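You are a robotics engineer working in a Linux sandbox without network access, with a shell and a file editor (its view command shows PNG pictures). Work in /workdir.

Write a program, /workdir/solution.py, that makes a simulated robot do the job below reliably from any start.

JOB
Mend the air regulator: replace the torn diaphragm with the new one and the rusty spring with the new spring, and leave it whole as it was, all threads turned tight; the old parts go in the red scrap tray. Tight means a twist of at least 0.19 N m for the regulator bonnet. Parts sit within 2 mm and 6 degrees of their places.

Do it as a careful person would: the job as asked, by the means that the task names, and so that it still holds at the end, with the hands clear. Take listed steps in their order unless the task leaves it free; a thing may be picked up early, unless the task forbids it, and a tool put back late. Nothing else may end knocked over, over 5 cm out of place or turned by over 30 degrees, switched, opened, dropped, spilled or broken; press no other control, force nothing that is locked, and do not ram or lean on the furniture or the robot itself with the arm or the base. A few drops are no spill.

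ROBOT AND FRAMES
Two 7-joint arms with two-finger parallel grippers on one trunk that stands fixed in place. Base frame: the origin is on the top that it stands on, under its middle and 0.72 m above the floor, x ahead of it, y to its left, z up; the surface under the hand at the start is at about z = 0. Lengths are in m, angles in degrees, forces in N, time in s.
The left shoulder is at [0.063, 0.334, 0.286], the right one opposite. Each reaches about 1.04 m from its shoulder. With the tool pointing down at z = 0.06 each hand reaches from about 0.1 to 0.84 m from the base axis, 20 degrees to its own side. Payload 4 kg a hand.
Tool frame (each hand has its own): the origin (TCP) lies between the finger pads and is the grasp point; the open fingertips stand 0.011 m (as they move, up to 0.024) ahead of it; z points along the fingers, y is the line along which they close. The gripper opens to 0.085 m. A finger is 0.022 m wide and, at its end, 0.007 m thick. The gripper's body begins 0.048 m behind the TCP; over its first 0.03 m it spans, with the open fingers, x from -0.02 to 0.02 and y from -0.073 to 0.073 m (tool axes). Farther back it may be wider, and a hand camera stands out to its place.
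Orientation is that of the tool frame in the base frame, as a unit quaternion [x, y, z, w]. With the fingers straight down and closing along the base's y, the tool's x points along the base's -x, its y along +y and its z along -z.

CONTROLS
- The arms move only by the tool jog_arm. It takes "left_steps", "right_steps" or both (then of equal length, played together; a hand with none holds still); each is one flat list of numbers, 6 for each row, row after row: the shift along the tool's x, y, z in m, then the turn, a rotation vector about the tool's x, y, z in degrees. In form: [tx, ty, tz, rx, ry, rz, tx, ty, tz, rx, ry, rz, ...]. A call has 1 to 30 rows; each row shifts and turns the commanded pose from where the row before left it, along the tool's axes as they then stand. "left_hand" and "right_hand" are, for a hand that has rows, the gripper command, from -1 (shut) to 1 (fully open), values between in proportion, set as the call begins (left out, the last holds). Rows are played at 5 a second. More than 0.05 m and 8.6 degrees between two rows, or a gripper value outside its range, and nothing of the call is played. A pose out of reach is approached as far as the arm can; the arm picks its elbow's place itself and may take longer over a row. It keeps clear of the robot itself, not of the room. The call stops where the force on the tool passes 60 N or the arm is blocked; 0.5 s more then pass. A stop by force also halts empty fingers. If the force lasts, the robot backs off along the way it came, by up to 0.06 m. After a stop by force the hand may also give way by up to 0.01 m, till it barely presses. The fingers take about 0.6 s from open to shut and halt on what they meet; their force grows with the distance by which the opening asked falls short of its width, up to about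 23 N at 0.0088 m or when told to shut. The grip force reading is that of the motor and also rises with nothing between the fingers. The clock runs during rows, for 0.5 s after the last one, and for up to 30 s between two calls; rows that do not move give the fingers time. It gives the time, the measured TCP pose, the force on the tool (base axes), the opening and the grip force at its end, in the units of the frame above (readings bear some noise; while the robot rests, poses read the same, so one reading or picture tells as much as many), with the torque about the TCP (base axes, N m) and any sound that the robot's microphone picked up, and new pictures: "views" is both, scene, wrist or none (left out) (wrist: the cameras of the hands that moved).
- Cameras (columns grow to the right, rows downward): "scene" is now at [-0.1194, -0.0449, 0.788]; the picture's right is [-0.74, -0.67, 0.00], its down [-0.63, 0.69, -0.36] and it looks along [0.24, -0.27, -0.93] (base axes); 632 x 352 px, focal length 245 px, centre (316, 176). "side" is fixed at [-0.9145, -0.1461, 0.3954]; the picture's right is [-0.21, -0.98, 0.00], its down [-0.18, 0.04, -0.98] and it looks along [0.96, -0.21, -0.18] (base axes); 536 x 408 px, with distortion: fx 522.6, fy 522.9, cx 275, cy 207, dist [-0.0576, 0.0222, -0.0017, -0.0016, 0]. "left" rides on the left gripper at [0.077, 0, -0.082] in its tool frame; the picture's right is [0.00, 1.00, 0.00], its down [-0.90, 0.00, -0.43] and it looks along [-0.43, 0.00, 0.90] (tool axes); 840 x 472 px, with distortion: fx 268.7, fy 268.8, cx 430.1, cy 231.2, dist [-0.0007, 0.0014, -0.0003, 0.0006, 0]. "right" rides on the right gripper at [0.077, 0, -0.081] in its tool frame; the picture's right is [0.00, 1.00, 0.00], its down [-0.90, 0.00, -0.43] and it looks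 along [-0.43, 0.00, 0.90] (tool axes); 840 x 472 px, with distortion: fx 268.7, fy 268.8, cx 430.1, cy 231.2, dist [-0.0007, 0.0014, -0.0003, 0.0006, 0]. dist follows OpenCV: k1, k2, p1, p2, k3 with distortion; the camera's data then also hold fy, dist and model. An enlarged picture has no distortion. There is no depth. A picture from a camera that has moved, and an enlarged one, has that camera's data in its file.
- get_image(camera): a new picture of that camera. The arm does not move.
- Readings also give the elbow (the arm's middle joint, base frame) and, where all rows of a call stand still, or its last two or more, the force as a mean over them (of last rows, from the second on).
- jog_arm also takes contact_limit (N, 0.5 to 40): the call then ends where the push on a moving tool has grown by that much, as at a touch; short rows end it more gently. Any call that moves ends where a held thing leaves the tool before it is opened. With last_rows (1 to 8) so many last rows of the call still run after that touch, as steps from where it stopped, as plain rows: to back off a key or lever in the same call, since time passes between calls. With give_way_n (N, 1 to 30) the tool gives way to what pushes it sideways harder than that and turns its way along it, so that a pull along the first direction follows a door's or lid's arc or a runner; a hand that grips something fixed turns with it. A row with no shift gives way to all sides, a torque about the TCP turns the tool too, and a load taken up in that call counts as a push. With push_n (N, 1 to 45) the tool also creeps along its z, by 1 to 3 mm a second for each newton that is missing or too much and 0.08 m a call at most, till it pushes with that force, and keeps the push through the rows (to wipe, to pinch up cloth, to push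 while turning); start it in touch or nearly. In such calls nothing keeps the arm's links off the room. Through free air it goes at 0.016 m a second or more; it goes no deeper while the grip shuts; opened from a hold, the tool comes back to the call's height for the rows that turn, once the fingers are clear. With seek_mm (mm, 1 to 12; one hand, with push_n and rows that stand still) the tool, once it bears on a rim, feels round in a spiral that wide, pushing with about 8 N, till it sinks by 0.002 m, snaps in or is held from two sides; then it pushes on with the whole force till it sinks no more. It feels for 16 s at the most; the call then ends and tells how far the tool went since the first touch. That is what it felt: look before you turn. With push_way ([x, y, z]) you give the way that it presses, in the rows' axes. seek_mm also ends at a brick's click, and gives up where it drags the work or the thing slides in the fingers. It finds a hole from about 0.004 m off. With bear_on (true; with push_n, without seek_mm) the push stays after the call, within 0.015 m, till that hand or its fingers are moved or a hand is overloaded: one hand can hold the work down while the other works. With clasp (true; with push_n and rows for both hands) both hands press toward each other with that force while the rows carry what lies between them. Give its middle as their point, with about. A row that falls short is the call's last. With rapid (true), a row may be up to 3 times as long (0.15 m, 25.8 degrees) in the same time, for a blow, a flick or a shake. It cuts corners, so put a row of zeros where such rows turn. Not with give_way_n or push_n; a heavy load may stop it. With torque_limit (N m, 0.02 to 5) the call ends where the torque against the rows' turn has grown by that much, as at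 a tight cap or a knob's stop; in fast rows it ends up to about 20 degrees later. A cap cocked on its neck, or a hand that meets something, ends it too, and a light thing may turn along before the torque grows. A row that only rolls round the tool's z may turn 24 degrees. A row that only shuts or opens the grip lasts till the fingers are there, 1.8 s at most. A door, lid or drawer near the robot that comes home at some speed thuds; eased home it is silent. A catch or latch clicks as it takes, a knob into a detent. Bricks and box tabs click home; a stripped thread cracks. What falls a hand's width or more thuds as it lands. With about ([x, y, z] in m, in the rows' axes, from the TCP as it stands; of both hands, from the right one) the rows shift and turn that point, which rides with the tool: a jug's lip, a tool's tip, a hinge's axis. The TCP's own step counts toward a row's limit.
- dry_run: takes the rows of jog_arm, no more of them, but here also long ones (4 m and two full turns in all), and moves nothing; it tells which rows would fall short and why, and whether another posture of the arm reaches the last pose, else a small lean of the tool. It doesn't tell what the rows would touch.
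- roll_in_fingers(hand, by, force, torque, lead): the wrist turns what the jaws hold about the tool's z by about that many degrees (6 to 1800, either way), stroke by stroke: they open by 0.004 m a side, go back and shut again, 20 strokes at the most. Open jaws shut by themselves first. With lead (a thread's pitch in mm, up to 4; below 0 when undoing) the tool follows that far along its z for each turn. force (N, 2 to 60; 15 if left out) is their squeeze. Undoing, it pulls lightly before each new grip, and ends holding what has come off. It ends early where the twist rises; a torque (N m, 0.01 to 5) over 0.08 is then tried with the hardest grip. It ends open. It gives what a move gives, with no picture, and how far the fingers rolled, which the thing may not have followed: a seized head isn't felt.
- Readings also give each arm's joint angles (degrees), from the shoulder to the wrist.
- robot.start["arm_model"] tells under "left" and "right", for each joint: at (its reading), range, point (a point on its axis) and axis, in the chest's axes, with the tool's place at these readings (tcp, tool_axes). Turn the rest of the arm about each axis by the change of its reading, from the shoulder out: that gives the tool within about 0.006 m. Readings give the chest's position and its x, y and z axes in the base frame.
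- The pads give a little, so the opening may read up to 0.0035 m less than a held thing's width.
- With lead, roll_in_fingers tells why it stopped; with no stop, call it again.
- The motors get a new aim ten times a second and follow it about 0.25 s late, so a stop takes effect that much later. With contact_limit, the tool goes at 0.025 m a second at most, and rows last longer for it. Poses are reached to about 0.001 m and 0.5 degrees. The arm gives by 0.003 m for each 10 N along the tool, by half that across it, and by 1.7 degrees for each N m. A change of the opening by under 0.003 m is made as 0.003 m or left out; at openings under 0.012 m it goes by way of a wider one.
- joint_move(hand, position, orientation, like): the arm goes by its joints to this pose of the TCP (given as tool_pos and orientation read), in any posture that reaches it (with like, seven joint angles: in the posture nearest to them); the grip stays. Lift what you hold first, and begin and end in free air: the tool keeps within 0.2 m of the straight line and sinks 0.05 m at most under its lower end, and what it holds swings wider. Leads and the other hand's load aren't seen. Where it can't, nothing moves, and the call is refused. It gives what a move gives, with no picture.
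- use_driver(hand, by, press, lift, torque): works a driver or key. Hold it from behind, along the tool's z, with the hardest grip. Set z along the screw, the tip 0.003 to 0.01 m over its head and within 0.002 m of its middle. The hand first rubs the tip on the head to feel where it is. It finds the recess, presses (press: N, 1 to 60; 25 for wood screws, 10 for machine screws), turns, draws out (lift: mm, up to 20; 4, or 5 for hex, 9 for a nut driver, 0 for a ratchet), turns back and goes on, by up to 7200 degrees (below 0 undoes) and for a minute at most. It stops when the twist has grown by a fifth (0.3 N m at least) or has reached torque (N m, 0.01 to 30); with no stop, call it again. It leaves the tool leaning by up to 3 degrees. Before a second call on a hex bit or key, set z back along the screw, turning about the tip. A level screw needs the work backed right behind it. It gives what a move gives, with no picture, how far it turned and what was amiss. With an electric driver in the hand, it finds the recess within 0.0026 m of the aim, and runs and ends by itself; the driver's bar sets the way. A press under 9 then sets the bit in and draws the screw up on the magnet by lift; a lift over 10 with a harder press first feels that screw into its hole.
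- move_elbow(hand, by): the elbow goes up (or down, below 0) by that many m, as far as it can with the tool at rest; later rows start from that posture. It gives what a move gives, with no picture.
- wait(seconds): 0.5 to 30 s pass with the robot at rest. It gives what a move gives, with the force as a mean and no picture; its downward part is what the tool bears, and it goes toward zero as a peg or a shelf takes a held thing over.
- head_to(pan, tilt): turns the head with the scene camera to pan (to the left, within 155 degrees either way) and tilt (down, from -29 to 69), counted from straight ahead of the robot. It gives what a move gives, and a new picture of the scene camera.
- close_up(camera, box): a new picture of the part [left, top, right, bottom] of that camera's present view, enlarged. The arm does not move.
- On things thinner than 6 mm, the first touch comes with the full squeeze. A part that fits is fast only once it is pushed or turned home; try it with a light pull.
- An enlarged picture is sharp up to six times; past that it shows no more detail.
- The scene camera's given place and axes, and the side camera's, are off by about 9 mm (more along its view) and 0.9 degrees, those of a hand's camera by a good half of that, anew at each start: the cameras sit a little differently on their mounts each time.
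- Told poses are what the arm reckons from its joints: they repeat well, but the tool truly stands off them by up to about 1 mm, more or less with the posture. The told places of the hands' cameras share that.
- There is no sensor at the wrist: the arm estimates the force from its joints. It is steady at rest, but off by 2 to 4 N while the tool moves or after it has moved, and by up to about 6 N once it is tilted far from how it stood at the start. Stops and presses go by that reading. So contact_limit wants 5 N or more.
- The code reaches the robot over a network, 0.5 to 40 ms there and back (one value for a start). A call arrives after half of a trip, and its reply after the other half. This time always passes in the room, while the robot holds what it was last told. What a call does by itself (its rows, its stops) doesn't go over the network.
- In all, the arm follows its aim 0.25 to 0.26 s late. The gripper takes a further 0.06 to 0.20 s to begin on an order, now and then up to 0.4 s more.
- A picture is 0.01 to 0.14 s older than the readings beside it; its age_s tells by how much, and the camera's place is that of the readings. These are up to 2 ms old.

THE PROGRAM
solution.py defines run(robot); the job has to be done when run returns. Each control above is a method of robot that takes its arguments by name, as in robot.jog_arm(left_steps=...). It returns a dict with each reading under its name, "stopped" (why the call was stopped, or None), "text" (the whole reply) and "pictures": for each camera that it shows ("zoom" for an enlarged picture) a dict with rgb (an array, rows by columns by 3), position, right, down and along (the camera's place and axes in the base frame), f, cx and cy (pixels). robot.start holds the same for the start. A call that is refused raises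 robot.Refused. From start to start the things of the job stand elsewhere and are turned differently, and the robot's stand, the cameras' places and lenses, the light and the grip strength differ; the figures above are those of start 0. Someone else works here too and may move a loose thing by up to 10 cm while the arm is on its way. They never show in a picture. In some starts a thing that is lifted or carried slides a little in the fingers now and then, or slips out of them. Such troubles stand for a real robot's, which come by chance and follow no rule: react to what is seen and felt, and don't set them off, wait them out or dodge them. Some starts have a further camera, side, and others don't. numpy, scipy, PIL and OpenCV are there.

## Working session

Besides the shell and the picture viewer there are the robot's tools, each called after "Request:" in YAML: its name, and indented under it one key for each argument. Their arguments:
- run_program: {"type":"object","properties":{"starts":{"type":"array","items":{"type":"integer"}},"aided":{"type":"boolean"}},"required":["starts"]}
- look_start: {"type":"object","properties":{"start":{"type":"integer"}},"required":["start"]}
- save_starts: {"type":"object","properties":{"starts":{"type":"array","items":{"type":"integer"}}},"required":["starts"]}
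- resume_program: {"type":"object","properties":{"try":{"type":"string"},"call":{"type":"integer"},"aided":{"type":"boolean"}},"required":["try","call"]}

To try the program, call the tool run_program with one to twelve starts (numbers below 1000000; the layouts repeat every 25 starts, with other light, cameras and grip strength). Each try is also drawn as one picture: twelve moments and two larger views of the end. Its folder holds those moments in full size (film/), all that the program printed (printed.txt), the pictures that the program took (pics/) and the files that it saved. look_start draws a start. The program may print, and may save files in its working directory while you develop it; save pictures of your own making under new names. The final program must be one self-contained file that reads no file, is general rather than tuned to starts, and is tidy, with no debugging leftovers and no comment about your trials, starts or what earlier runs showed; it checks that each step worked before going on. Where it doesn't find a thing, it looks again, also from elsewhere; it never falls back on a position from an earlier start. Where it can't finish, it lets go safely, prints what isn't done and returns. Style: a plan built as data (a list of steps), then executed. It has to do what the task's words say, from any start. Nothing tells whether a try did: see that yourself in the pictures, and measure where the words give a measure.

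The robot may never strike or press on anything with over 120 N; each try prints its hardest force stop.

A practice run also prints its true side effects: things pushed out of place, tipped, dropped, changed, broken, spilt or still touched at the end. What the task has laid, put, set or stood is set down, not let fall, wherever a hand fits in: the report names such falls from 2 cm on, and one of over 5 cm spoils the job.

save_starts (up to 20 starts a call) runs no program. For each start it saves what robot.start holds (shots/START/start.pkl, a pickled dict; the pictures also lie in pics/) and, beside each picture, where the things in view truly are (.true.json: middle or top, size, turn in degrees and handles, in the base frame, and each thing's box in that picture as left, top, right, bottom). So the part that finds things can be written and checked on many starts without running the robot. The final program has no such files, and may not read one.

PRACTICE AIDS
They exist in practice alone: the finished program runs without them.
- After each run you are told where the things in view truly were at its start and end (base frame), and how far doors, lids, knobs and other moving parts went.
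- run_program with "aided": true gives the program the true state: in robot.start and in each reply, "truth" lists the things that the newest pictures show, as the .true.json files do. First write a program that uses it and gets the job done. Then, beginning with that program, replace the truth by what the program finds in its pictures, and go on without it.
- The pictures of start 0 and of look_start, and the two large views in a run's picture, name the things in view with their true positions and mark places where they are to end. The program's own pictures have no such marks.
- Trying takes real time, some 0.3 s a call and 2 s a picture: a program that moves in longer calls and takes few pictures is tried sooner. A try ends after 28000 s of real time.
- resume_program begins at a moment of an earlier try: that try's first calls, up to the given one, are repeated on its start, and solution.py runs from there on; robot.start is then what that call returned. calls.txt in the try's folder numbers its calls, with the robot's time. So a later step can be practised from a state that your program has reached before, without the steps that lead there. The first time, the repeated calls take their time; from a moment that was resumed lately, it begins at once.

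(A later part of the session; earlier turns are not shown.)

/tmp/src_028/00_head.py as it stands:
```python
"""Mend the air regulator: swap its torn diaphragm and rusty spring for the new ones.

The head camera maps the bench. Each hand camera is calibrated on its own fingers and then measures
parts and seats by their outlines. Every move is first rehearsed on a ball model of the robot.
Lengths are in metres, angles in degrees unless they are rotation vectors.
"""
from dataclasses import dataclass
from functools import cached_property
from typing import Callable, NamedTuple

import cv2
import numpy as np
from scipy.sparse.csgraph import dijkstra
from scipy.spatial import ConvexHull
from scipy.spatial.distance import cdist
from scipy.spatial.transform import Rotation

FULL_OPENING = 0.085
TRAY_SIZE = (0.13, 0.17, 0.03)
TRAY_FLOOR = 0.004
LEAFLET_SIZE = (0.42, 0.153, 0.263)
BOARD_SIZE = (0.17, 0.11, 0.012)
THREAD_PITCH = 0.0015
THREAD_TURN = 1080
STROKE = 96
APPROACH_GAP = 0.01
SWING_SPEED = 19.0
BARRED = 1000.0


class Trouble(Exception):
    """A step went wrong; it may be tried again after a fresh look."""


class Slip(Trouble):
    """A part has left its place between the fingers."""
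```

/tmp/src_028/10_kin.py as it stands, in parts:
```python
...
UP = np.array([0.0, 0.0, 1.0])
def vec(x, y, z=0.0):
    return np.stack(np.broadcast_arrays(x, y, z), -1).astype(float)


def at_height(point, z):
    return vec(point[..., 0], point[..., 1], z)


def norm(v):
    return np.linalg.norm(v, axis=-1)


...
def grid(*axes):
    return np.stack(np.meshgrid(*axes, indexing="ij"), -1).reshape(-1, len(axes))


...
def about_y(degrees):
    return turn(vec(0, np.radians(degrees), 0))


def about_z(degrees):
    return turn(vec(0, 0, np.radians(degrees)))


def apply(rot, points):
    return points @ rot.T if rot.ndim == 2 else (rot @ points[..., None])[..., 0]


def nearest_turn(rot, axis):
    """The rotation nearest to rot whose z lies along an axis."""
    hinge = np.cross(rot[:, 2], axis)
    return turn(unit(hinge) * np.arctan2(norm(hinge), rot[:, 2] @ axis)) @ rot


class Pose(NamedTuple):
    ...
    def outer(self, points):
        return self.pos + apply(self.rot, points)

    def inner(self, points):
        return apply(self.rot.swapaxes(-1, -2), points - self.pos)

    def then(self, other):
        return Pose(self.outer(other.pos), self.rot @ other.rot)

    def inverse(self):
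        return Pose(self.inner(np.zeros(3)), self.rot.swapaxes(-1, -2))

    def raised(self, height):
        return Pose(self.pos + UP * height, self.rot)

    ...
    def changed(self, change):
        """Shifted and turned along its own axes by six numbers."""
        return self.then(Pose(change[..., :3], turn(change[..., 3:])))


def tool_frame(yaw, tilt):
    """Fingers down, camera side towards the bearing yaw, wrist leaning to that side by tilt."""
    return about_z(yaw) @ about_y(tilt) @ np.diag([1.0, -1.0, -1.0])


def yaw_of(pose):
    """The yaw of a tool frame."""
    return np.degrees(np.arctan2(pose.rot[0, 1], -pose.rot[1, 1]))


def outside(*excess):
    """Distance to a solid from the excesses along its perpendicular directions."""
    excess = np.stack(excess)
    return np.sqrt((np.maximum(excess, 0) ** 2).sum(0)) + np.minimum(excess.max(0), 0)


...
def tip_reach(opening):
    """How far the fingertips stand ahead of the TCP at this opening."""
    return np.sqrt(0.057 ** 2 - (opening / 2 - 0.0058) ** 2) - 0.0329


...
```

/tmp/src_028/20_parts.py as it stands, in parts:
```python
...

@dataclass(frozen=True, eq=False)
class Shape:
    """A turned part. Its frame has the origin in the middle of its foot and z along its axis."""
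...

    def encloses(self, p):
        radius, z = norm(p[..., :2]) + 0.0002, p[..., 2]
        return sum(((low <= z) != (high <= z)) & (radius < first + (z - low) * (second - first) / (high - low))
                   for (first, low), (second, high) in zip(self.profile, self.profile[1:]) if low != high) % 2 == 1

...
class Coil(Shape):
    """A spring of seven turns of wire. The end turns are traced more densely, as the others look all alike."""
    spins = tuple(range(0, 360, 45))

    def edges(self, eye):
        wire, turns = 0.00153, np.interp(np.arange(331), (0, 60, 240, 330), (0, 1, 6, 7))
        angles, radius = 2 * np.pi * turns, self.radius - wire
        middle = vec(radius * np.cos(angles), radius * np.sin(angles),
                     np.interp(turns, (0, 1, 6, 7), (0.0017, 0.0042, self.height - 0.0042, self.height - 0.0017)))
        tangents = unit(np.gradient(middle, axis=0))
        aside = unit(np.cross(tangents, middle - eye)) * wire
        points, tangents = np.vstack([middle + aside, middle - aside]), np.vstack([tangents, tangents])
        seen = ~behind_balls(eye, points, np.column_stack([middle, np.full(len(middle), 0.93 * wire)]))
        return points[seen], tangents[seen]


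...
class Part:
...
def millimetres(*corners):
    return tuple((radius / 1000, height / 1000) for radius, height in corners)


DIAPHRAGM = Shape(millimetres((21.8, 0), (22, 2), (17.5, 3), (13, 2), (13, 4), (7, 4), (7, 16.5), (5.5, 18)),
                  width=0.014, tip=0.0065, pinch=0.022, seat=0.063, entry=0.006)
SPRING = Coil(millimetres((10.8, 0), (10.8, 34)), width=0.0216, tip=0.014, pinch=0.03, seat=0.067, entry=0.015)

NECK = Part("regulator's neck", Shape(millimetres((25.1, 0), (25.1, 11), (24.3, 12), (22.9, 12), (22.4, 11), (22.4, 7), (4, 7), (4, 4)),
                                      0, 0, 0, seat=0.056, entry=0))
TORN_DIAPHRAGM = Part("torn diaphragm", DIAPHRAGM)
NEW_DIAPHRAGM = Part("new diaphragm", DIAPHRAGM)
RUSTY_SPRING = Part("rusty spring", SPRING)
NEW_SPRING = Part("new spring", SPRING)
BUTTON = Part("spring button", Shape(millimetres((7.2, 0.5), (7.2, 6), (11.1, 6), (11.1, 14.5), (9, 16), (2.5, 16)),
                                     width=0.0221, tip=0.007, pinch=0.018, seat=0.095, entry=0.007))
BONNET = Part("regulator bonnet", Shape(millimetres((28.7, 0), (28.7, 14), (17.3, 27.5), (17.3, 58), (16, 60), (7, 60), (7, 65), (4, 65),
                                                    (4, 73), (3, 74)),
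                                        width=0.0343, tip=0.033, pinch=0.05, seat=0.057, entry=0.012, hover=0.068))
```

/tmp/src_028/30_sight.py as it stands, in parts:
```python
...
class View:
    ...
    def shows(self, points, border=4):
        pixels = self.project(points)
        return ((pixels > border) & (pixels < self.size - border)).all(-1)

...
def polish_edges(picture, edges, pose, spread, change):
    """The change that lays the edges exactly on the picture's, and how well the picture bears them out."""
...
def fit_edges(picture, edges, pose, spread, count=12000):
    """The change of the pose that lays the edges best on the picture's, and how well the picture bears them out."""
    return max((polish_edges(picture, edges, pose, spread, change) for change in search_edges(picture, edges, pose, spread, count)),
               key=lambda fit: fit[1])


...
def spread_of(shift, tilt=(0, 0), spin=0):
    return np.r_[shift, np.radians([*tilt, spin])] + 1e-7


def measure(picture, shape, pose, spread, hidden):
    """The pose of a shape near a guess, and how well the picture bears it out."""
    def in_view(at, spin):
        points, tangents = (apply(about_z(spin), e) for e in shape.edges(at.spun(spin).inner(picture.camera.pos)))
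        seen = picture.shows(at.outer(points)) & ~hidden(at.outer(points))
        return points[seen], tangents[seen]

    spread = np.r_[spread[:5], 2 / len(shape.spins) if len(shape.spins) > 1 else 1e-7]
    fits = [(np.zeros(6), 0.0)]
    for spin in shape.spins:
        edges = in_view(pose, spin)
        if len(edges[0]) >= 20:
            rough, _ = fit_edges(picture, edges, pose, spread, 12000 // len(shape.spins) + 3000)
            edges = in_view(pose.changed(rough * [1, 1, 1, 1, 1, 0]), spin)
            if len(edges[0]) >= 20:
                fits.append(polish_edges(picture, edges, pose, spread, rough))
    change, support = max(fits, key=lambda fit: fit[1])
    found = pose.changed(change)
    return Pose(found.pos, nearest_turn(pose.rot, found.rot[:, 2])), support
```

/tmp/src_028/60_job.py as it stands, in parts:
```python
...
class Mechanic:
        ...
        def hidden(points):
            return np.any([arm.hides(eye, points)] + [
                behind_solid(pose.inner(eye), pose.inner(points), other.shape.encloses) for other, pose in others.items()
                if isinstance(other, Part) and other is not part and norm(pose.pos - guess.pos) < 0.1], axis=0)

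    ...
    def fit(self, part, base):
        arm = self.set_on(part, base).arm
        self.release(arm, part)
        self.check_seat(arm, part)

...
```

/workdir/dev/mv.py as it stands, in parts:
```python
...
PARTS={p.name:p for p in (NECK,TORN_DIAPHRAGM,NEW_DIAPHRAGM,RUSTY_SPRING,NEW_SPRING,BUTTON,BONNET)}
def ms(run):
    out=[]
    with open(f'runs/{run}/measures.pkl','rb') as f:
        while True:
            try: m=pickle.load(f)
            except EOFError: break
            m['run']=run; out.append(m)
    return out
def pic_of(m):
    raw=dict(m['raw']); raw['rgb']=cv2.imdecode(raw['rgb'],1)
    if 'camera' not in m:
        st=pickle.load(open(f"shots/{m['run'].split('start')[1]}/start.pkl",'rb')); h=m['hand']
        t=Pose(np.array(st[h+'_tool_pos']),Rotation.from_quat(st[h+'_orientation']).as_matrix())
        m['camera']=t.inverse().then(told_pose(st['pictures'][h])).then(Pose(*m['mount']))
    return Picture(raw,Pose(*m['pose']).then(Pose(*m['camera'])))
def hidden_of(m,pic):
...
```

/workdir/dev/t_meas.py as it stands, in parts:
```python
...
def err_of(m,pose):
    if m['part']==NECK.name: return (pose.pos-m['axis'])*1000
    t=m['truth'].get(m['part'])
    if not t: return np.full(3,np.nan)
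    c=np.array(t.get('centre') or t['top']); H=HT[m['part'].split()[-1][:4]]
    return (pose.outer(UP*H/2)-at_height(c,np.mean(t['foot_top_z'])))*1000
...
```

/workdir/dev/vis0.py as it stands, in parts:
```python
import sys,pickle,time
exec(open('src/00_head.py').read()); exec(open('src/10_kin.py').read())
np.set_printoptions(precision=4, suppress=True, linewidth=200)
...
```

```bash
cd /workdir && python - <<'PY'
import re
def sub(path, old, new, count=1):
    s=open(path).read(); assert s.count(old)>=1, (path, old[:60]); open(path,'w').write(s.replace(old,new) if count==0 else s.replace(old,new,count))
def between(path, a, b, new):
    s=open(path).read(); i=s.index(a); j=s.index(b,i) if b else len(s); open(path,'w').write(s[:i]+new+s[j:])

H='src/00_head.py'
between(H,'class Slip(Trouble):',None,'''class Lost(Trouble):
    """A thing was not found, though it was looked for from several places."""
''')
sub(H,'BARRED = 1000.0\n','BARRED = 1000.0\nALL_ROUND = range(0, 360, 10)\n')

K='src/10_kin.py'
between(K,'def yaw_of(pose):','def outside(','''def heading(pose):
    """The bearing of a frame whose y lies level."""
    return np.degrees(np.arctan2(-pose.rot[0, 1], pose.rot[1, 1]))


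def tilt_of(pose):
    return np.degrees(np.arctan2(norm(pose.rot[:2, 2]), pose.rot[2, 2]))


''')
sub(K,'def tool_frame(yaw, tilt):\n    """Fingers down, camera side towards the bearing yaw, wrist leaning to that side by tilt."""\n    return about_z(yaw) @ about_y(tilt)',
      'def tool_frame(yaw, lean):\n    """Fingers down, camera side towards the bearing yaw, the wrist leaning to that side."""\n    return about_z(yaw) @ about_y(lean)')

P='src/20_parts.py'
between(P,'@dataclass(frozen=True, eq=False)\nclass Shape:','    def encloses(self, p):','''TOP_LEANS = {0: 1.0, 10: 0.95, 20: 0.85, 30: 0.7, 40: 0.5, -10: 0.7, -20: 0.5, -30: 0.35}
SIDE_LEANS = {45: 1.0, 55: 0.8, 35: 0.8, 15: 0.8, 0: 0.8, -20: 0.7}


class Grasp(NamedTuple):
    """The tool's pose in a part's frame, the width between the fingers there, and how well this grasp is liked."""
    pose: Pose
    width: float
    liking: float = 1.0


@dataclass(frozen=True, eq=False)
class Shape:
    """A turned part. Its frame has the origin in the middle of its foot and z along its axis."""
    profile: tuple          # corners (radius, height) from the foot up
    seat: float             # height of its foot in the regulator
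    entry: float = 0.0      # this far above its seat it can first touch something
    hover: float = 0.05     # it is lifted this far before it is carried
    width: float = 0.0      # between the fingers when it is held from above
    tip: float = 0.0        # the fingers then reach down to this height on it
    pinch: float = 0.0      # and the middle of the pads crosses its axis at this height
    rests: tuple = (0,)     # the tilts at which it can lie
    waist: float = 0.0      # where it is held when it lies
    girth: float = 0.0      # between the fingers there
    spins = (0.0,)
    spin_spread = 0.0

    @cached_property
    def radius(self):
        return max(r for r, _ in self.profile)

    @cached_property
    def height(self):
        return max(z for _, z in self.profile)

    @cached_property
    def middle(self):
        """The height of the middle of its outline."""
        points = grid(np.linspace(0, self.radius, 30), [0], np.linspace(0, self.height, 30))
        return points[self.encloses(points), 2].mean()

    def lying(self, tilt):
        """Its pose on a level, tipped towards x, with its middle over the origin."""
        rot = about_y(tilt)
        return Pose(-vec(rot[0, 2] * self.middle, 0, min(0, *(rot[2] @ vec(r, 0, z) for r, z in self.profile))), rot)

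    def rest_of(self, pose):
        return min(self.rests, key=lambda rest: abs(rest - tilt_of(pose)))

    def settled(self, pose):
        """The pose with the same waist and the nearest tilt of rest."""
        rest, axis = self.rest_of(pose), pose.rot[:, 2]
        rot = about_z(np.degrees(np.arctan2(axis[1], axis[0])) if rest % 180 else heading(pose)) @ about_y(rest)
        return Pose(pose.pos + (axis - rot[:, 2]) * self.waist, rot)

    def top_grasps(self):
        for lean, liking in TOP_LEANS.items():
            rot = tool_frame(0, lean)
            past_axis = (self.pinch - self.tip - 0.011 * abs(rot[2, 0])) / -rot[2, 2]
            yield Grasp(Pose(UP * self.pinch + rot[:, 2] * (past_axis - tip_reach(self.width)), rot), self.width, liking)

    def side_grasps(self, rest):
        """Round its waist as it lies, with the pads just clear of the ground and the camera on either side."""
        lying = self.lying(rest)
        for lean, liking in SIDE_LEANS.items():
            for rot, view in ((tool_frame(180, -lean), 1.0), (tool_frame(0, lean), 0.8)):
                tip = lying.outer(UP * self.waist) + rot[:, 2] * 0.008
                tip = at_height(tip, max(tip[2], 0.002 + 0.011 * abs(rot[2, 0])))
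                yield Grasp(lying.inverse().then(Pose(tip - rot[:, 2] * tip_reach(self.girth), rot)), self.girth, liking * view)

''')
sub(P,'    spins = tuple(range(0, 360, 45))\n','    spins = tuple(range(0, 360, 45))\n    spin_spread = 0.25\n')
between(P,'DIAPHRAGM = Shape(',None,'''DIAPHRAGM = Shape(millimetres((21.8, 0), (22, 2), (17.5, 3), (13, 2), (13, 4), (7, 4), (7, 16.5), (5.5, 18)),
                  seat=0.063, entry=0.006, width=0.014, tip=0.0065, pinch=0.022, rests=(0, 136, 180), waist=0.0015, girth=0.044)
SPRING = Coil(millimetres((10.8, 0), (10.8, 34)),
              seat=0.067, entry=0.015, width=0.0212, tip=0.014, pinch=0.03, rests=(0, 90), waist=0.017, girth=0.0212)

TORN_DIAPHRAGM = Part("torn diaphragm", DIAPHRAGM)
NEW_DIAPHRAGM = Part("new diaphragm", DIAPHRAGM)
RUSTY_SPRING = Part("rusty spring", SPRING)
NEW_SPRING = Part("new spring", SPRING)
NECK = Part("regulator's neck", Shape(
    millimetres((25.1, 0), (25.1, 11), (24.3, 12), (22.9, 12), (22.4, 11), (22.4, 7), (4, 7), (4, 4)), seat=0.056))
BUTTON = Part("spring button", Shape(
    millimetres((7.2, 0.5), (7.2, 6), (11.1, 6), (11.1, 14.5), (9, 16), (2.5, 16)),
    seat=0.095, entry=0.007, width=0.0221, tip=0.007, pinch=0.018, rests=(0, 57, 90, 180), waist=0.0105, girth=0.0221))
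BONNET = Part("regulator bonnet", Shape(
    millimetres((28.7, 0), (28.7, 14), (17.3, 27.5), (17.3, 58), (16, 60), (7, 60), (7, 65), (4, 65), (4, 73), (3, 74)),
    seat=0.057, entry=0.008, hover=0.072, width=0.0343, tip=0.033, pinch=0.05, rests=(0, 104.5), waist=0.046, girth=0.0343))
''')

S='src/30_sight.py'
between(S,'def measure(picture',None,'''class Guess(NamedTuple):
    """Where a part may be. The spread holds along level axes through its middle; the doubt is taken off the support."""
    pose: Pose
    spread: np.ndarray
    doubt: float = 0.0


def measure(picture, shape, guess, hidden):
    """The pose of a shape near a guess, and how well the picture bears it out."""
    level = Pose(guess.pose.outer(UP * shape.middle), about_z(heading(guess.pose)))
    within = level.inverse().then(guess.pose)
    spread = guess.spread + np.r_[0, 0, 0, abs(within.rot[:, 2]) * shape.spin_spread]

    def in_view(spun, change):
        pose = level.changed(change).then(spun)
        points, tangents = shape.edges(pose.inner(picture.camera.pos))
        seen = picture.shows(pose.outer(points)) & ~hidden(pose.outer(points))
        return spun.outer(points[seen]), apply(spun.rot, tangents[seen])

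    fits = [(np.zeros(6), 0.0)]
    for spun in map(within.spun, shape.spins):
        edges = in_view(spun, np.zeros(6))
        if len(edges[0]) >= 20:
            rough, _ = fit_edges(picture, edges, level, spread, 12000 // len(shape.spins) + 3000)
            edges = in_view(spun, rough)
            if len(edges[0]) >= 20:
                fits.append(polish_edges(picture, edges, level, spread, rough))
    change, support = max(fits, key=lambda fit: fit[1])
    found = level.changed(change).then(within)
    return Pose(found.pos, nearest_turn(guess.pose.rot, found.rot[:, 2])), support - guess.doubt
''')
PY
cat > dev/t_meas2.py <<'EOF'
# old logs through the new measure
exec(open('/workdir/dev/t_meas.py').read().split("if __name__=='__main__':\n    key")[0])
def held_guesses(shape,pose):
    slide=(shape.height-shape.tip)/3
    return [Guess(pose.raised(-slide),spread_of([0.0004,0.0004,slide],(0.5,3))),Guess(pose.raised(-slide),spread_of([0.003,0.0005,slide],(0.5,8)))]
if __name__=='__main__':
    mode=sys.argv[1]
    for d in sorted(sum([glob.glob(f'runs/{r}*') for r in sys.argv[3:]],[])):
        for m in ms(d[5:]):
            if sys.argv[2] not in m['part']: continue
            held=m['held']==m['part']
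            if held!=(mode=='held'): continue
            shape=PARTS[m['part']].shape; pic=pic_of(m); g=Pose(*m['guess']); t0=time.time()
            if held:
                yaw=heading(Pose(*m['pose']))+180; gs=held_guesses(shape,g)
            else: gs=[Guess(g,m['spread'])]
            R=about_z(heading(Pose(*m['pose']))+180).T
            out=[measure(pic,shape,x,hidden_of(m,pic)) for x in gs]
            print(d[5:],m['n'],m['part'],f"old {m['support']:.2f}",(R@err_of(m,Pose(*m['found']))).round(1),*[f"| {s:.2f} {(R@err_of(m,p)).round(1)} t{tilt_of(p):.1f}" for p,s in out],f"{time.time()-t0:.1f}s",flush=True)
EOF
python - <<'PY'
import re
s=open('/workdir/src/60_job.py').read()
PY
timeout 550 python dev/t_meas2.py held spring 028_start2 028_start3 2>&1 | grep -v button | cut -c1-170
```

```text
028_start26 12 rusty spring old 0.44 [-0.4 -0.1 -0.8] | 0.45 [-0.6 -0.1 -0.9] t0.7 | 0.45 [-0.4 -0.1 -0.8] t0.7 4.5s
028_start26 23 new spring old 0.38 [-0.9 -0.8 -0.8] | 0.39 [-0.9 -0.8 -0.8] t0.4 | 0.35 [-0.8 -0.8 -1.2] t0.8 4.3s
028_start27 11 rusty spring old 0.42 [-0.6  0.2  1.3] | 0.43 [-0.9  0.2  1.1] t0.3 | 0.43 [-0.6  0.2  1.3] t0.3 4.3s
028_start27 25 new spring old 0.35 [-0.8 -0.4  0.7] | 0.36 [-0.9 -0.4  0.3] t1.0 | 0.35 [-0.9 -0.4  0.3] t1.1 4.1s
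028_start28 10 rusty spring old 0.49 [-0.7 -0.8  0.1] | 0.50 [-0.7 -0.8  0.1] t0.7 | 0.50 [-0.8 -0.8  0. ] t0.7 4.0s
028_start28 21 new spring old 0.39 [-0.4 -0.9 -0.4] | 0.40 [-0.2 -0.9 -0.2] t0.5 | 0.40 [-0.4 -0.9 -0.5] t0.5 4.3s
028_start29 14 rusty spring old 0.43 [-0.3 -0.1  0.9] | 0.45 [-0.6 -0.1  0.7] t0.9 | 0.46 [-0.3 -0.1  0.8] t0.9 4.3s
028_start29 25 new spring old 0.34 [-1.3 -0.2 -0.2] | 0.34 [-0.7 -0.2  0. ] t1.5 | 0.35 [-1.4 -0.2 -0.8] t1.8 4.1s
028_start29 27 new spring old 0.34 [-1.6 -0.3 -1. ] | 0.33 [-1.5 -0.3 -0.8] t0.1 | 0.32 [-1.3 -0.4  0.2] t0.3 4.5s
028_start29 28 new spring old 0.33 [-1.6 -0.3 -0.9] | 0.34 [-1.5 -0.3 -0.9] t0.4 | 0.34 [-1.5 -0.3 -0.4] t0.6 4.4s
028_start29 30 new spring old 0.32 [-1.4 -0.8 -0.6] | 0.31 [-1.5 -0.7 -1.2] t0.2 | 0.32 [-1.3 -0.8 -1. ] t0.3 3.9s
028_start29 31 new spring old 0.32 [-1.5 -0.2 -1.2] | 0.32 [-1.9 -0.2 -1.9] t0.3 | 0.33 [ 0.7 -0.3  1.3] t3.5 3.9s
028_start29 33 new spring old 0.33 [-0.8 -0.1 -0.3] | 0.32 [-0.8 -0.1 -0.9] t0.4 | 0.33 [-1.3 -0.1 -1.3] t0.2 3.9s
028_start29 34 new spring old 0.34 [-0.6 -0.4 -0.5] | 0.34 [-0.6 -0.4 -1.1] t0.6 | 0.33 [-0.4 -0.4 -0.7] t0.5 3.7s
028_start29 36 new spring old 0.34 [-1.7 -0.6 -1.6] | 0.33 [-1.6 -0.7 -1.8] t0.4 | 0.33 [-1.6 -0.7 -1.6] t0.1 3.6s
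028_start29 37 new spring old 0.33 [-0.9 -0.5 -0.6] | 0.32 [-1.7 -0.4 -1.8] t0.4 | 0.33 [ 0.9 -0.6  1.3] t3.8 3.7s
028_start29 39 new spring old 0.33 [-1.6  0.1 -1.8] | 0.33 [-1.3  0.1 -1.4] t0.2 | 0.32 [-1.6  0.2 -1.6] t0.1 3.8s
028_start29 40 new spring old 0.33 [-1.5  0.2 -0.9] | 0.34 [-1.7  0.2 -1.2] t0.2 | 0.34 [-1.6  0.2 -1.1] t0.2 3.8s
028_start29 42 new spring old 0.33 [-1.3  0.6 -1.3] | 0.33 [-1.2  0.6 -1.4] t0.4 | 0.32 [1.1 0.5 1.5] t3.7 3.9s
028_start29 43 new spring old 0.32 [-0.7 -0.4 -0.6] | 0.33 [-0.6 -0.4 -1.2] t0.1 | 0.32 [-0.2 -0.5 -0.2] t0.3 3.9s
028_start29 45 new spring old 0.31 [-2.5 -0.1 -2.2] | 0.32 [-1.8 -0.1 -0.7] t0.7 | 0.32 [ 0.5 -0.1  1.5] t3.8 3.8s
028_start29 46 new spring old 0.32 [-1.5  0.  -1. ] | 0.30 [-2.6  0.1 -1.6] t0.5 | 0.33 [-2.1  0.  -1.9] t0.5 3.9s
028_start29 48 new spring old 0.33 [-1.2 -0.3 -1.2] | 0.33 [-1.1 -0.3 -0.7] t0.1 | 0.32 [-1.  -0.3 -1. ] t0.2 3.9s
028_start29 49 new spring old 0.33 [-1.1 -0.9 -0.6] | 0.33 [-0.8 -0.9 -0. ] t0.1 | 0.32 [-0.7 -0.9 -0.4] t0.3 3.9s
028_start29 51 new spring old 0.33 [-1.5 -0.1 -1.5] | 0.32 [-1.3 -0.1 -1.3] t0.2 | 0.32 [-1.4 -0.1 -1.4] t0.2 4.0s
028_start29 52 new spring old 0.34 [-0.8 -0.4 -0.2] | 0.34 [-1.3 -0.4 -0.9] t0.4 | 0.34 [-0.8 -0.4 -0.8] t0.5 3.8s
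028_start29 54 new spring old 0.33 [-0.9 -0.4 -1.2] | 0.33 [-0.7 -0.5 -1.2] t0.5 | 0.32 [ 1.4 -0.6  1.8] t3.7 3.8s
028_start29 55 new spring old 0.33 [-0.7 -0.5 -0.8] | 0.33 [-0.8 -0.4 -1.4] t0.3 | 0.33 [-0.4 -0.5 -0.4] t0.3 3.9s
028_start29 57 new spring old 0.32 [-2.  -0.6 -1.6] | 0.32 [-1.5 -0.6 -0.5] t0.4 | 0.33 [-2.3 -0.6 -2. ] t0.6 4.0s
028_start29 58 new spring old 0.34 [-0.9  0.2 -1.1] | 0.33 [-1.3  0.2 -1.9] t0.3 | 0.33 [-0.6  0.2 -0.7] t0.2 4.0s
028_start29 60 new spring old 0.32 [-2.2 -0.4 -1.8] | 0.34 [-1.8 -0.4 -1.3] t0.2 | 0.32 [-1.7 -0.3 -1.2] t0.3 4.1s
028_start29 61 new spring old 0.33 [-1.  -0.6 -0.6] | 0.31 [-2.4 -0.6 -2.1] t0.1 | 0.33 [-0.8 -0.6  0. ] t0.2 4.1s
028_start29 63 new spring old 0.31 [-0.7 -0.3 -1.4] | 0.32 [-0.6 -0.3 -1.5] t0.3 | 0.33 [ 1.5 -0.4  1.1] t3.6 4.1s
028_start29 64 new spring old 0.33 [-1.  -0.5 -0.9] | 0.32 [-1.  -0.5 -1.6] t0.5 | 0.33 [-0.7 -0.5 -1.2] t0.3 4.1s
028_start29 66 new spring old 0.34 [-1.6 -0.5 -2.6] | 0.32 [-1.1 -0.5 -2. ] t0.3 | 0.31 [-1.2 -0.5 -1.5] t0.1 4.1s
028_start29 67 new spring old 0.33 [-1.7  0.4 -1.9] | 0.33 [-2.5  0.3 -2.5] t0.2 | 0.32 [-2.   0.4 -1.6] t0.2 4.0s
028_start29 69 new spring old 0.33 [-1.1 -0.  -0.8] | 0.32 [-1.2  0.1 -1.5] t0.3 | 0.33 [-0.6 -0.   0.1] t0.3 4.1s
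028_start29 70 new spring old 0.32 [-1.8 -0.8 -2.7] | 0.34 [-1.3 -0.8 -1.6] t0.3 | 0.35 [-1.1 -0.8 -1.7] t0.4 4.1s
028_start29 72 new spring old 0.31 [-2.5 -0.1 -1. ] | 0.33 [-2.6 -0.1 -1.5] t0.4 | 0.32 [-2.  -0.2 -0.7] t0.6 4.0s
028_start29 73 new spring old 0.34 [-2.3  0.1 -2.1] | 0.32 [-2.3  0.1 -1.2] t0.3 | 0.34 [-1.8  0.  -1.6] t0.5 4.1s
028_start29 75 new spring old 0.33 [-1.8  0.2 -1.3] | 0.32 [-2.   0.2 -1.4] t0.4 | 0.32 [-1.7  0.2 -1.6] t0.3 4.1s
028_start29 76 new spring old 0.34 [-1.1 -0.4 -0.8] | 0.34 [-1.4 -0.4 -1.3] t1.2 | 0.35 [-0.7 -0.3 -0.5] t0.2 4.0s
028_start29 78 new spring old 0.32 [-2.2  0.1 -2.3] | 0.33 [-1.9  0.2 -1.9] t0.3 | 0.31 [-2.5  0.2 -2.6] t0.3 4.0s
028_start29 79 new spring old 0.32 [-2.3 -0.1 -1.5] | 0.32 [-2.5  0.  -1.8] t0.7 | 0.33 [-1.8 -0.  -1. ] t0.3 4.0s
028_start29 81 new spring old 0.32 [-1.9  0.2 -1.4] | 0.32 [-1.9  0.2 -1.7] t0.6 | 0.33 [-1.5  0.2 -1.8] t0.8 4.0s
028_start29 82 new spring old 0.33 [-1.4  0.1 -0.8] | 0.34 [-1.6  0.1 -1.9] t0.5 | 0.35 [ 1.3 -0.   1.8] t3.6 3.9s
028_start29 84 new spring old 0.32 [-1.3  0.4 -1.3] | 0.32 [-1.5  0.4 -1. ] t0.3 | 0.32 [-1.4  0.4 -1. ] t0.3 4.0s
028_start31 12 rusty spring old 0.30 [ 9.3 -0.1  9.4] | 0.47 [-0.4  0.3  0.7] t0.1 | 0.47 [0.1 0.3 0.8] t0.1 4.2s
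028_start32 17 rusty spring old 0.49 [-0.   0.2  0.8] | 0.48 [-0.6  0.2  0.6] t0.9 | 0.49 [-0.   0.2  0.8] t0.8 4.2s
028_start32 28 new spring old 0.44 [-0.6  0.1 -0.9] | 0.45 [-0.7  0.  -1. ] t1.1 | 0.45 [-0.6  0.  -0.9] t1.1 4.0s
028_start33 12 rusty spring old 0.46 [-0.3  0.2  0.5] | 0.48 [-0.5  0.2  0.4] t0.9 | 0.47 [-0.3  0.2  0.5] t0.9 4.4s
028_start33 23 new spring old 0.32 [-0.2 -0.4 -0.6] | 0.31 [-0.4 -0.4 -0.4] t0.9 | 0.32 [-0.1 -0.4 -0.5] t1.6 4.1s
028_start33 25 new spring old 0.31 [-0.8 -0.2 -0.3] | 0.31 [-0.4 -0.1 -0.4] t1.4 | 0.31 [-0.8 -0.2 -0.7] t0.5 3.9s
028_start33 26 new spring old 0.29 [-0.5 -0.7  1. ] | 0.28 [-0.7 -0.7  0.9] t0.2 | 0.28 [-1.  -0.6 -0.4] t3.1 3.9s
028_start34 13 rusty spring old 0.43 [-0.2 -0.4  0.7] | 0.46 [-0.2 -0.4  0.4] t1.0 | 0.46 [-0.1 -0.4  0.5] t1.0 3.8s
028_start34 27 new spring old 0.31 [-2.2  0.4 -1.4] | 0.32 [-1.4  0.4 -0.6] t1.0 | 0.30 [-2.7  0.5 -2. ] t1.2 4.0s
028_start34 29 new spring old 0.29 [-2.2  0.4 -1.9] | 0.29 [-2.3  0.4 -1.7] t0.5 | 0.28 [-2.1  0.2 -3.4] t0.5 3.9s
028_start34 30 new spring old 0.29 [-2.7  0.2 -2. ] | 0.29 [-2.6  0.1 -1.9] t0.1 | 0.28 [-1.1  0.2 -1.8] t3.4 4.0s
028_start34 32 new spring old 0.29 [-3.4  0.5 -3.9] | 0.28 [-2.9  0.6 -3.6] t2.8 | 0.28 [-2.   0.6 -2.9] t2.8 3.9s
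028_start34 33 new spring old 0.28 [-2.  -0.  -2.8] | 0.28 [-2.6  0.  -3.4] t0.6 | 0.29 [-0.9 -0.  -2.9] t11.8 3.9s
028_start34 35 new spring old 0.28 [-3.1 -0.1 -1.8] | 0.29 [-2.9 -0.1 -2.3] t1.1 | 0.29 [-2.9 -0.2 -3.3] t0.8 3.9s
028_start34 36 new spring old 0.29 [-2.2  0.3 -2.1] | 0.29 [-3.2  0.1 -2.4] t1.1 | 0.28 [-3.2  0.2 -1.6] t0.4 3.9s
028_start34 38 new spring old 0.30 [-1.3  0.7 -2. ] | 0.31 [-2.   0.7 -1.2] t2.9 | 0.29 [-2.3  0.7 -1.1] t2.9 3.9s
028_start34 39 new spring old 0.30 [-1.9  0.6 -0.8] | 0.31 [-1.4  0.6 -0.7] t3.6 | 0.31 [-1.8  0.6 -1. ] t3.5 3.9s
028_start34 41 new spring old 0.30 [-0.8  0.3 -1.9] | 0.30 [-2.1  0.4 -1.6] t0.2 | 0.31 [-2.5  0.4 -2.1] t0.6 4.0s
028_start34 42 new spring old 0.31 [-2.3  0.4 -1.8] | 0.32 [-1.7  0.4 -1.2] t3.2 | 0.30 [-2.9  0.4 -2.7] t2.9 4.1s
028_start34 44 new spring old 0.30 [-1.4  0.1 -2. ] | 0.31 [-2.4  0.2 -1.5] t0.3 | 0.31 [-2.8  0.2 -1.8] t0.2 4.0s
028_start34 45 new spring old 0.31 [-2.4  0.3 -1.1] | 0.31 [-2.   0.3 -0.2] t3.0 | 0.31 [-2.3  0.3 -0.9] t3.1 4.1s
028_start34 47 new spring old 0.31 [-1.3 -0.3 -2.2] | 0.32 [-2.4 -0.1 -1.8] t0.1 | 0.31 [-2.1 -0.1 -1.8] t0.2 4.0s
028_start34 48 new spring old 0.31 [-2.1  0.5 -1.4] | 0.31 [-1.4  0.4 -0.9] t3.7 | 0.30 [-2.   0.5 -1.3] t3.1 3.9s
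028_start34 50 new spring old 0.32 [-3.5  0.4 -2.6] | 0.29 [-4.8  0.7 -6. ] t2.0 | 0.33 [-3.1  0.5 -2.2] t0.5 4.0s
028_start34 51 new spring old 0.32 [-1.7  0.2 -1.4] | 0.30 [-2.3 -0.1 -3.8] t0.7 | 0.32 [-1.8  0.2 -1. ] t0.3 3.9s
028_start34 53 new spring old 0.33 [-2.   0.1 -2.1] | 0.33 [-2.1  0.1 -2.3] t0.2 | 0.31 [-1.6 -0.1 -0.8] t2.6 3.8s
028_start34 54 new spring old 0.32 [-2.2  0.  -2. ] | 0.32 [-2.1  0.  -1.3] t0.1 | 0.32 [-1.9 -0.  -1.1] t0.0 3.9s
028_start34 56 new spring old 0.31 [-2.3  0.  -2.8] | 0.32 [-2.3 -0.1 -3.3] t0.1 | 0.32 [-2.7  0.1 -2.2] t0.5 3.9s
028_start34 57 new spring old 0.31 [-2.3  0.5 -0.6] | 0.31 [-2.3  0.4 -0.3] t3.2 | 0.31 [-2.3  0.5 -0.7] t0.9 3.9s
028_start34 59 new spring old 0.32 [-1.7  0.8 -1.2] | 0.31 [-1.9  0.8 -1. ] t0.4 | 0.32 [-1.7  0.8 -1.2] t0.4 3.9s
028_start34 60 new spring old 0.33 [-2.3 -0.  -1.4] | 0.33 [-2.5 -0.1 -1.7] t0.7 | 0.33 [-2.7 -0.  -2. ] t0.8 4.1s
028_start34 62 new spring old 0.31 [-2.   0.8 -1.6] | 0.32 [-2.   0.7 -2. ] t0.7 | 0.31 [-2.3  0.7 -2.2] t0.6 4.0s
028_start34 63 new spring old 0.31 [-1.5  1.  -1.9] | 0.31 [-1.9  0.9 -2.7] t0.7 | 0.31 [-2.   1.  -2.7] t0.7 4.1s
028_start34 65 new spring old 0.31 [-2.   0.2 -2. ] | 0.31 [-2.   0.2 -1.6] t0.3 | 0.33 [-2.4  0.2 -2.6] t0.1 4.1s
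028_start34 66 new spring old 0.33 [-2.2  0.3 -1.6] | 0.31 [-2.1  0.  -0.5] t2.8 | 0.31 [-3.2  0.4 -2.4] t0.4 4.1s
028_start34 68 new spring old 0.32 [-2.6  0.4 -1.8] | 0.33 [-2.8  0.4 -2.1] t0.2 | 0.31 [-3.3  0.3 -2.7] t0.4 4.0s
028_start34 69 new spring old 0.32 [-2.5  0.  -1.3] | 0.33 [-2.9  0.  -2.4] t0.1 | 0.33 [-2.5  0.  -1.3] t0.5 4.1s
028_start34 71 new spring old 0.32 [-2.  -0.  -0.9] | 0.32 [-2.4 -0.1 -1.7] t1.0 | 0.33 [-2.  -0.  -0.9] t0.3 4.1s
028_start34 72 new spring old 0.33 [-2.  -0.1 -0.4] | 0.34 [-2.1 -0.1 -0.5] t0.3 | 0.35 [-1.6 -0.2 -0.1] t0.5 4.0s
028_start34 74 new spring old 0.32 [-1.7  0.5 -0.6] | 0.32 [-1.7  0.4 -0.6] t0.2 | 0.31 [-1.9  0.4 -1.2] t0.6 4.1s
028_start34 75 new spring old 0.33 [-2.3  0.5 -1.1] | 0.32 [-2.5  0.5 -0.9] t0.3 | 0.31 [-2.5  0.5 -1.5] t0.7 3.9s
028_start35 18 rusty spring old 0.50 [ 0.4 -0.1  0.3] | 0.53 [-0.2 -0.1  0. ] t0.7 | 0.53 [ 0.4 -0.1  0.3] t0.6 4.2s
028_start35 53 new spring old 0.44 [-0.6  0.2  0.7] | 0.45 [-0.5  0.2  0.5] t1.1 | 0.44 [-0.6  0.2  0.7] t1.0 3.9s
028_start36 11 rusty spring old 0.44 [0.3 0.4 1.1] | 0.46 [-0.2  0.4  0.8] t0.8 | 0.45 [0.3 0.4 1.1] t0.7 4.1s
028_start36 22 new spring old 0.35 [-1.7  0.7 -2. ] | 0.34 [-1.2  0.6 -1. ] t1.8 | 0.38 [-1.8  0.6 -1.6] t1.2 4.0s
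028_start36 24 new spring old 0.34 [-1.6  0.2 -2. ] | 0.35 [-1.5  0.2 -1.9] t0.7 | 0.36 [ 0.5 -0.1  0.4] t3.6 3.9s
028_start36 25 new spring old 0.35 [-2.   0.7 -0.8] | 0.35 [-2.   0.7 -1.3] t0.1 | 0.35 [-1.8  0.6 -1.2] t0.4 3.9s
028_start36 27 new spring old 0.36 [-2.7  0.5 -1.4] | 0.36 [-2.8  0.5 -1.2] t0.1 | 0.34 [-2.8  0.5 -1.6] t0.2 3.9s
028_start36 28 new spring old 0.34 [-1.8  0.3 -1.4] | 0.34 [-1.7  0.3 -0.9] t0.2 | 0.34 [-1.5  0.2 -1.3] t0.6 4.0s
028_start36 30 new spring old 0.35 [-2.3  0.2 -1.5] | 0.35 [-2.4  0.2 -1.4] t0.3 | 0.35 [-2.3  0.2 -1.6] t0.3 3.9s
028_start36 31 new spring old 0.34 [-2.2 -0.1 -2.1] | 0.34 [-2.2 -0.1 -2.1] t0.1 | 0.34 [-2.1 -0.1 -2.1] t0.4 3.9s
028_start36 33 new spring old 0.35 [-2.4 -0.1 -1.9] | 0.34 [-2.4 -0.1 -1.9] t0.3 | 0.35 [-2.3 -0.1 -1.8] t0.2 3.7s
028_start36 34 new spring old 0.35 [-2.6  0.3 -2.1] | 0.34 [-2.7  0.3 -2.2] t0.1 | 0.35 [-2.8  0.3 -1.9] t0.2 3.7s
028_start36 36 new spring old 0.34 [-2.4  0.1 -1.6] | 0.35 [-2.4  0.2 -1.2] t0.1 | 0.35 [-2.3  0.1 -1.5] t0.5 3.7s
028_start36 37 new spring old 0.35 [-2.7  0.2 -1.4] | 0.35 [-2.7  0.2 -1.4] t0.4 | 0.35 [-2.6  0.2 -1.3] t0.5 3.7s
028_start36 39 new spring old 0.35 [-2.3 -0.1 -2. ] | 0.35 [-2.5 -0.1 -1.8] t0.7 | 0.35 [-2.3 -0.1 -2.1] t0.2 3.8s
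028_start36 40 new spring old 0.34 [-2.5  0.5 -1.6] | 0.35 [-2.5  0.5 -1.7] t0.3 | 0.34 [-2.3  0.5 -1.6] t0.5 3.8s
028_start36 42 new spring old 0.35 [-2.4  0.4 -1.9] | 0.34 [-2.4  0.4 -2. ] t0.4 | 0.35 [-2.3  0.4 -1.8] t0.3 3.9s
028_start36 43 new spring old 0.35 [-2.6  0.6 -1.4] | 0.36 [-2.6  0.6 -1.5] t0.1 | 0.35 [-2.6  0.6 -1.5] t0.2 3.9s
028_start36 45 new spring old 0.35 [-1.9  0.5 -1.4] | 0.35 [-2.   0.5 -1.5] t0.5 | 0.35 [-1.9  0.5 -1.4] t0.4 3.8s
028_start36 46 new spring old 0.33 [-1.7  0.2 -1.3] | 0.33 [-1.7  0.2 -1.3] t0.2 | 0.33 [-1.5  0.1 -1.2] t0.7 3.9s
028_start36 48 new spring old 0.33 [-2.6 -0.1 -1.8] | 0.33 [-2.7 -0.1 -1.4] t0.4 | 0.33 [-2.6 -0.1 -1.9] t0.4 3.7s
028_start36 49 new spring old 0.33 [-2.5  0.1 -1.5] | 0.33 [-2.7  0.1 -1.3] t0.1 | 0.33 [-2.6  0.1 -1.6] t0.3 3.6s
028_start36 51 new spring old 0.34 [-2.   0.8 -1.1] | 0.34 [-2.1  0.9 -1.2] t0.5 | 0.34 [-2.2  0.9 -1.3] t0.5 3.7s
028_start36 52 new spring old 0.34 [-2.9  0.4 -1.3] | 0.34 [-2.8  0.4 -1.3] t0.5 | 0.34 [-2.7  0.4 -1.2] t0.6 3.8s
028_start36 54 new spring old 0.33 [-2.3  0.4 -1.7] | 0.34 [-2.2  0.4 -1.1] t0.2 | 0.34 [-2.3  0.4 -1.4] t0.1 3.7s
028_start36 55 new spring old 0.33 [-2.2  0.5 -2.3] | 0.33 [-2.1  0.5 -2.8] t0.2 | 0.33 [-2.2  0.5 -2.4] t0.3 3.7s
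028_start36 57 new spring old 0.34 [-2.   0.2 -1.6] | 0.34 [-2.1  0.2 -1.4] t0.5 | 0.33 [-2.1  0.2 -1.3] t0.1 3.7s
028_start36 58 new spring old 0.34 [-2.9  0.3 -1.5] | 0.33 [-2.9  0.3 -1.5] t0.1 | 0.33 [-2.6  0.3 -1.9] t0.7 3.7s
028_start36 60 new spring old 0.32 [-2.1  0.4 -2.3] | 0.33 [-2.2  0.4 -2. ] t0.4 | 0.33 [-2.2  0.4 -2.1] t0.3 3.9s
028_start36 61 new spring old 0.34 [-2.5  0.5 -2.1] | 0.34 [-2.5  0.5 -1.8] t0.2 | 0.34 [-2.5  0.5 -1.8] t0.3 3.9s
028_start36 63 new spring old 0.33 [-2.7  0.8 -2.2] | 0.33 [-2.6  0.9 -2.2] t0.1 | 0.34 [-0.3  0.7  0.1] t4.4 3.8s
028_start36 64 new spring old 0.33 [-3.2 -0.  -1.4] | 0.33 [-3.2 -0.  -1.5] t0.2 | 0.33 [-3.1  0.  -1.7] t0.0 3.9s
028_start36 66 new spring old 0.33 [-2.2  0.9 -1.8] | 0.32 [-2.3  0.9 -2. ] t0.3 | 0.33 [-2.3  0.9 -1.6] t0.3 3.8s
028_start36 67 new spring old 0.35 [-2.   0.3 -2.2] | 0.36 [-2.1  0.3 -2. ] t0.2 | 0.36 [-2.3  0.3 -2.2] t0.2 3.9s
028_start36 69 new spring old 0.34 [-2.1 -0.2 -2.1] | 0.34 [-2.2 -0.1 -1.8] t0.3 | 0.35 [-2.2 -0.1 -1.8] t0.3 3.9s
028_start36 70 new spring old 0.36 [-2.6  0.8 -2.3] | 0.37 [-2.6  0.8 -1.8] t0.4 | 0.36 [-2.5  0.8 -2.2] t0.1 3.8s
028_start36 72 new spring old 0.35 [-2.  -0.2 -2.2] | 0.34 [-2.3 -0.2 -2.3] t0.3 | 0.33 [-2.4 -0.1 -2.2] t0.5 3.7s
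028_start36 73 new spring old 0.34 [-2.3  0.9 -1.9] | 0.34 [-2.3  0.9 -1.9] t0.2 | 0.35 [-0.3  0.8  0.5] t4.2 3.7s
028_start36 75 new spring old 0.33 [-1.8  0.1 -2. ] | 0.34 [-1.9  0.1 -1.7] t0.1 | 0.33 [-1.9  0.1 -1.7] t0.1 3.8s
028_start36 76 new spring old 0.35 [-2.5  0.8 -1.9] | 0.35 [-2.4  0.7 -1.4] t0.4 | 0.34 [-2.6  0.8 -2.1] t0.1 3.9s
028_start36 78 new spring old 0.35 [-2.3  0.5 -2.3] | 0.34 [-2.5  0.5 -2.3] t0.5 | 0.33 [-2.4  0.5 -2.6] t0.5 3.9s
028_start36 79 new spring old 0.35 [-2.2 -0.2 -2. ] | 0.35 [-2.3 -0.2 -2.1] t0.1 | 0.35 [-2.1 -0.2 -2.1] t0.4 3.8s
028_start36 81 new spring old 0.34 [-2.4  0.4 -1.3] | 0.34 [-2.5  0.4 -1.5] t0.4 | 0.35 [-0.4  0.2  1.1] t4.0 3.8s
028_start38 11 rusty spring old 0.43 [-0.3  0.1  0.3] | 0.45 [-0.2  0.1  0.1] t0.1 | 0.45 [-0.1  0.1  0.1] t0.1 3.7s
028_start38 25 new spring old 0.37 [ 0.2 -0.1 -0. ] | 0.36 [-0.5 -0.1 -0.6] t0.5 | 0.37 [ 0.2 -0.1 -0. ] t0.5 3.8s
```

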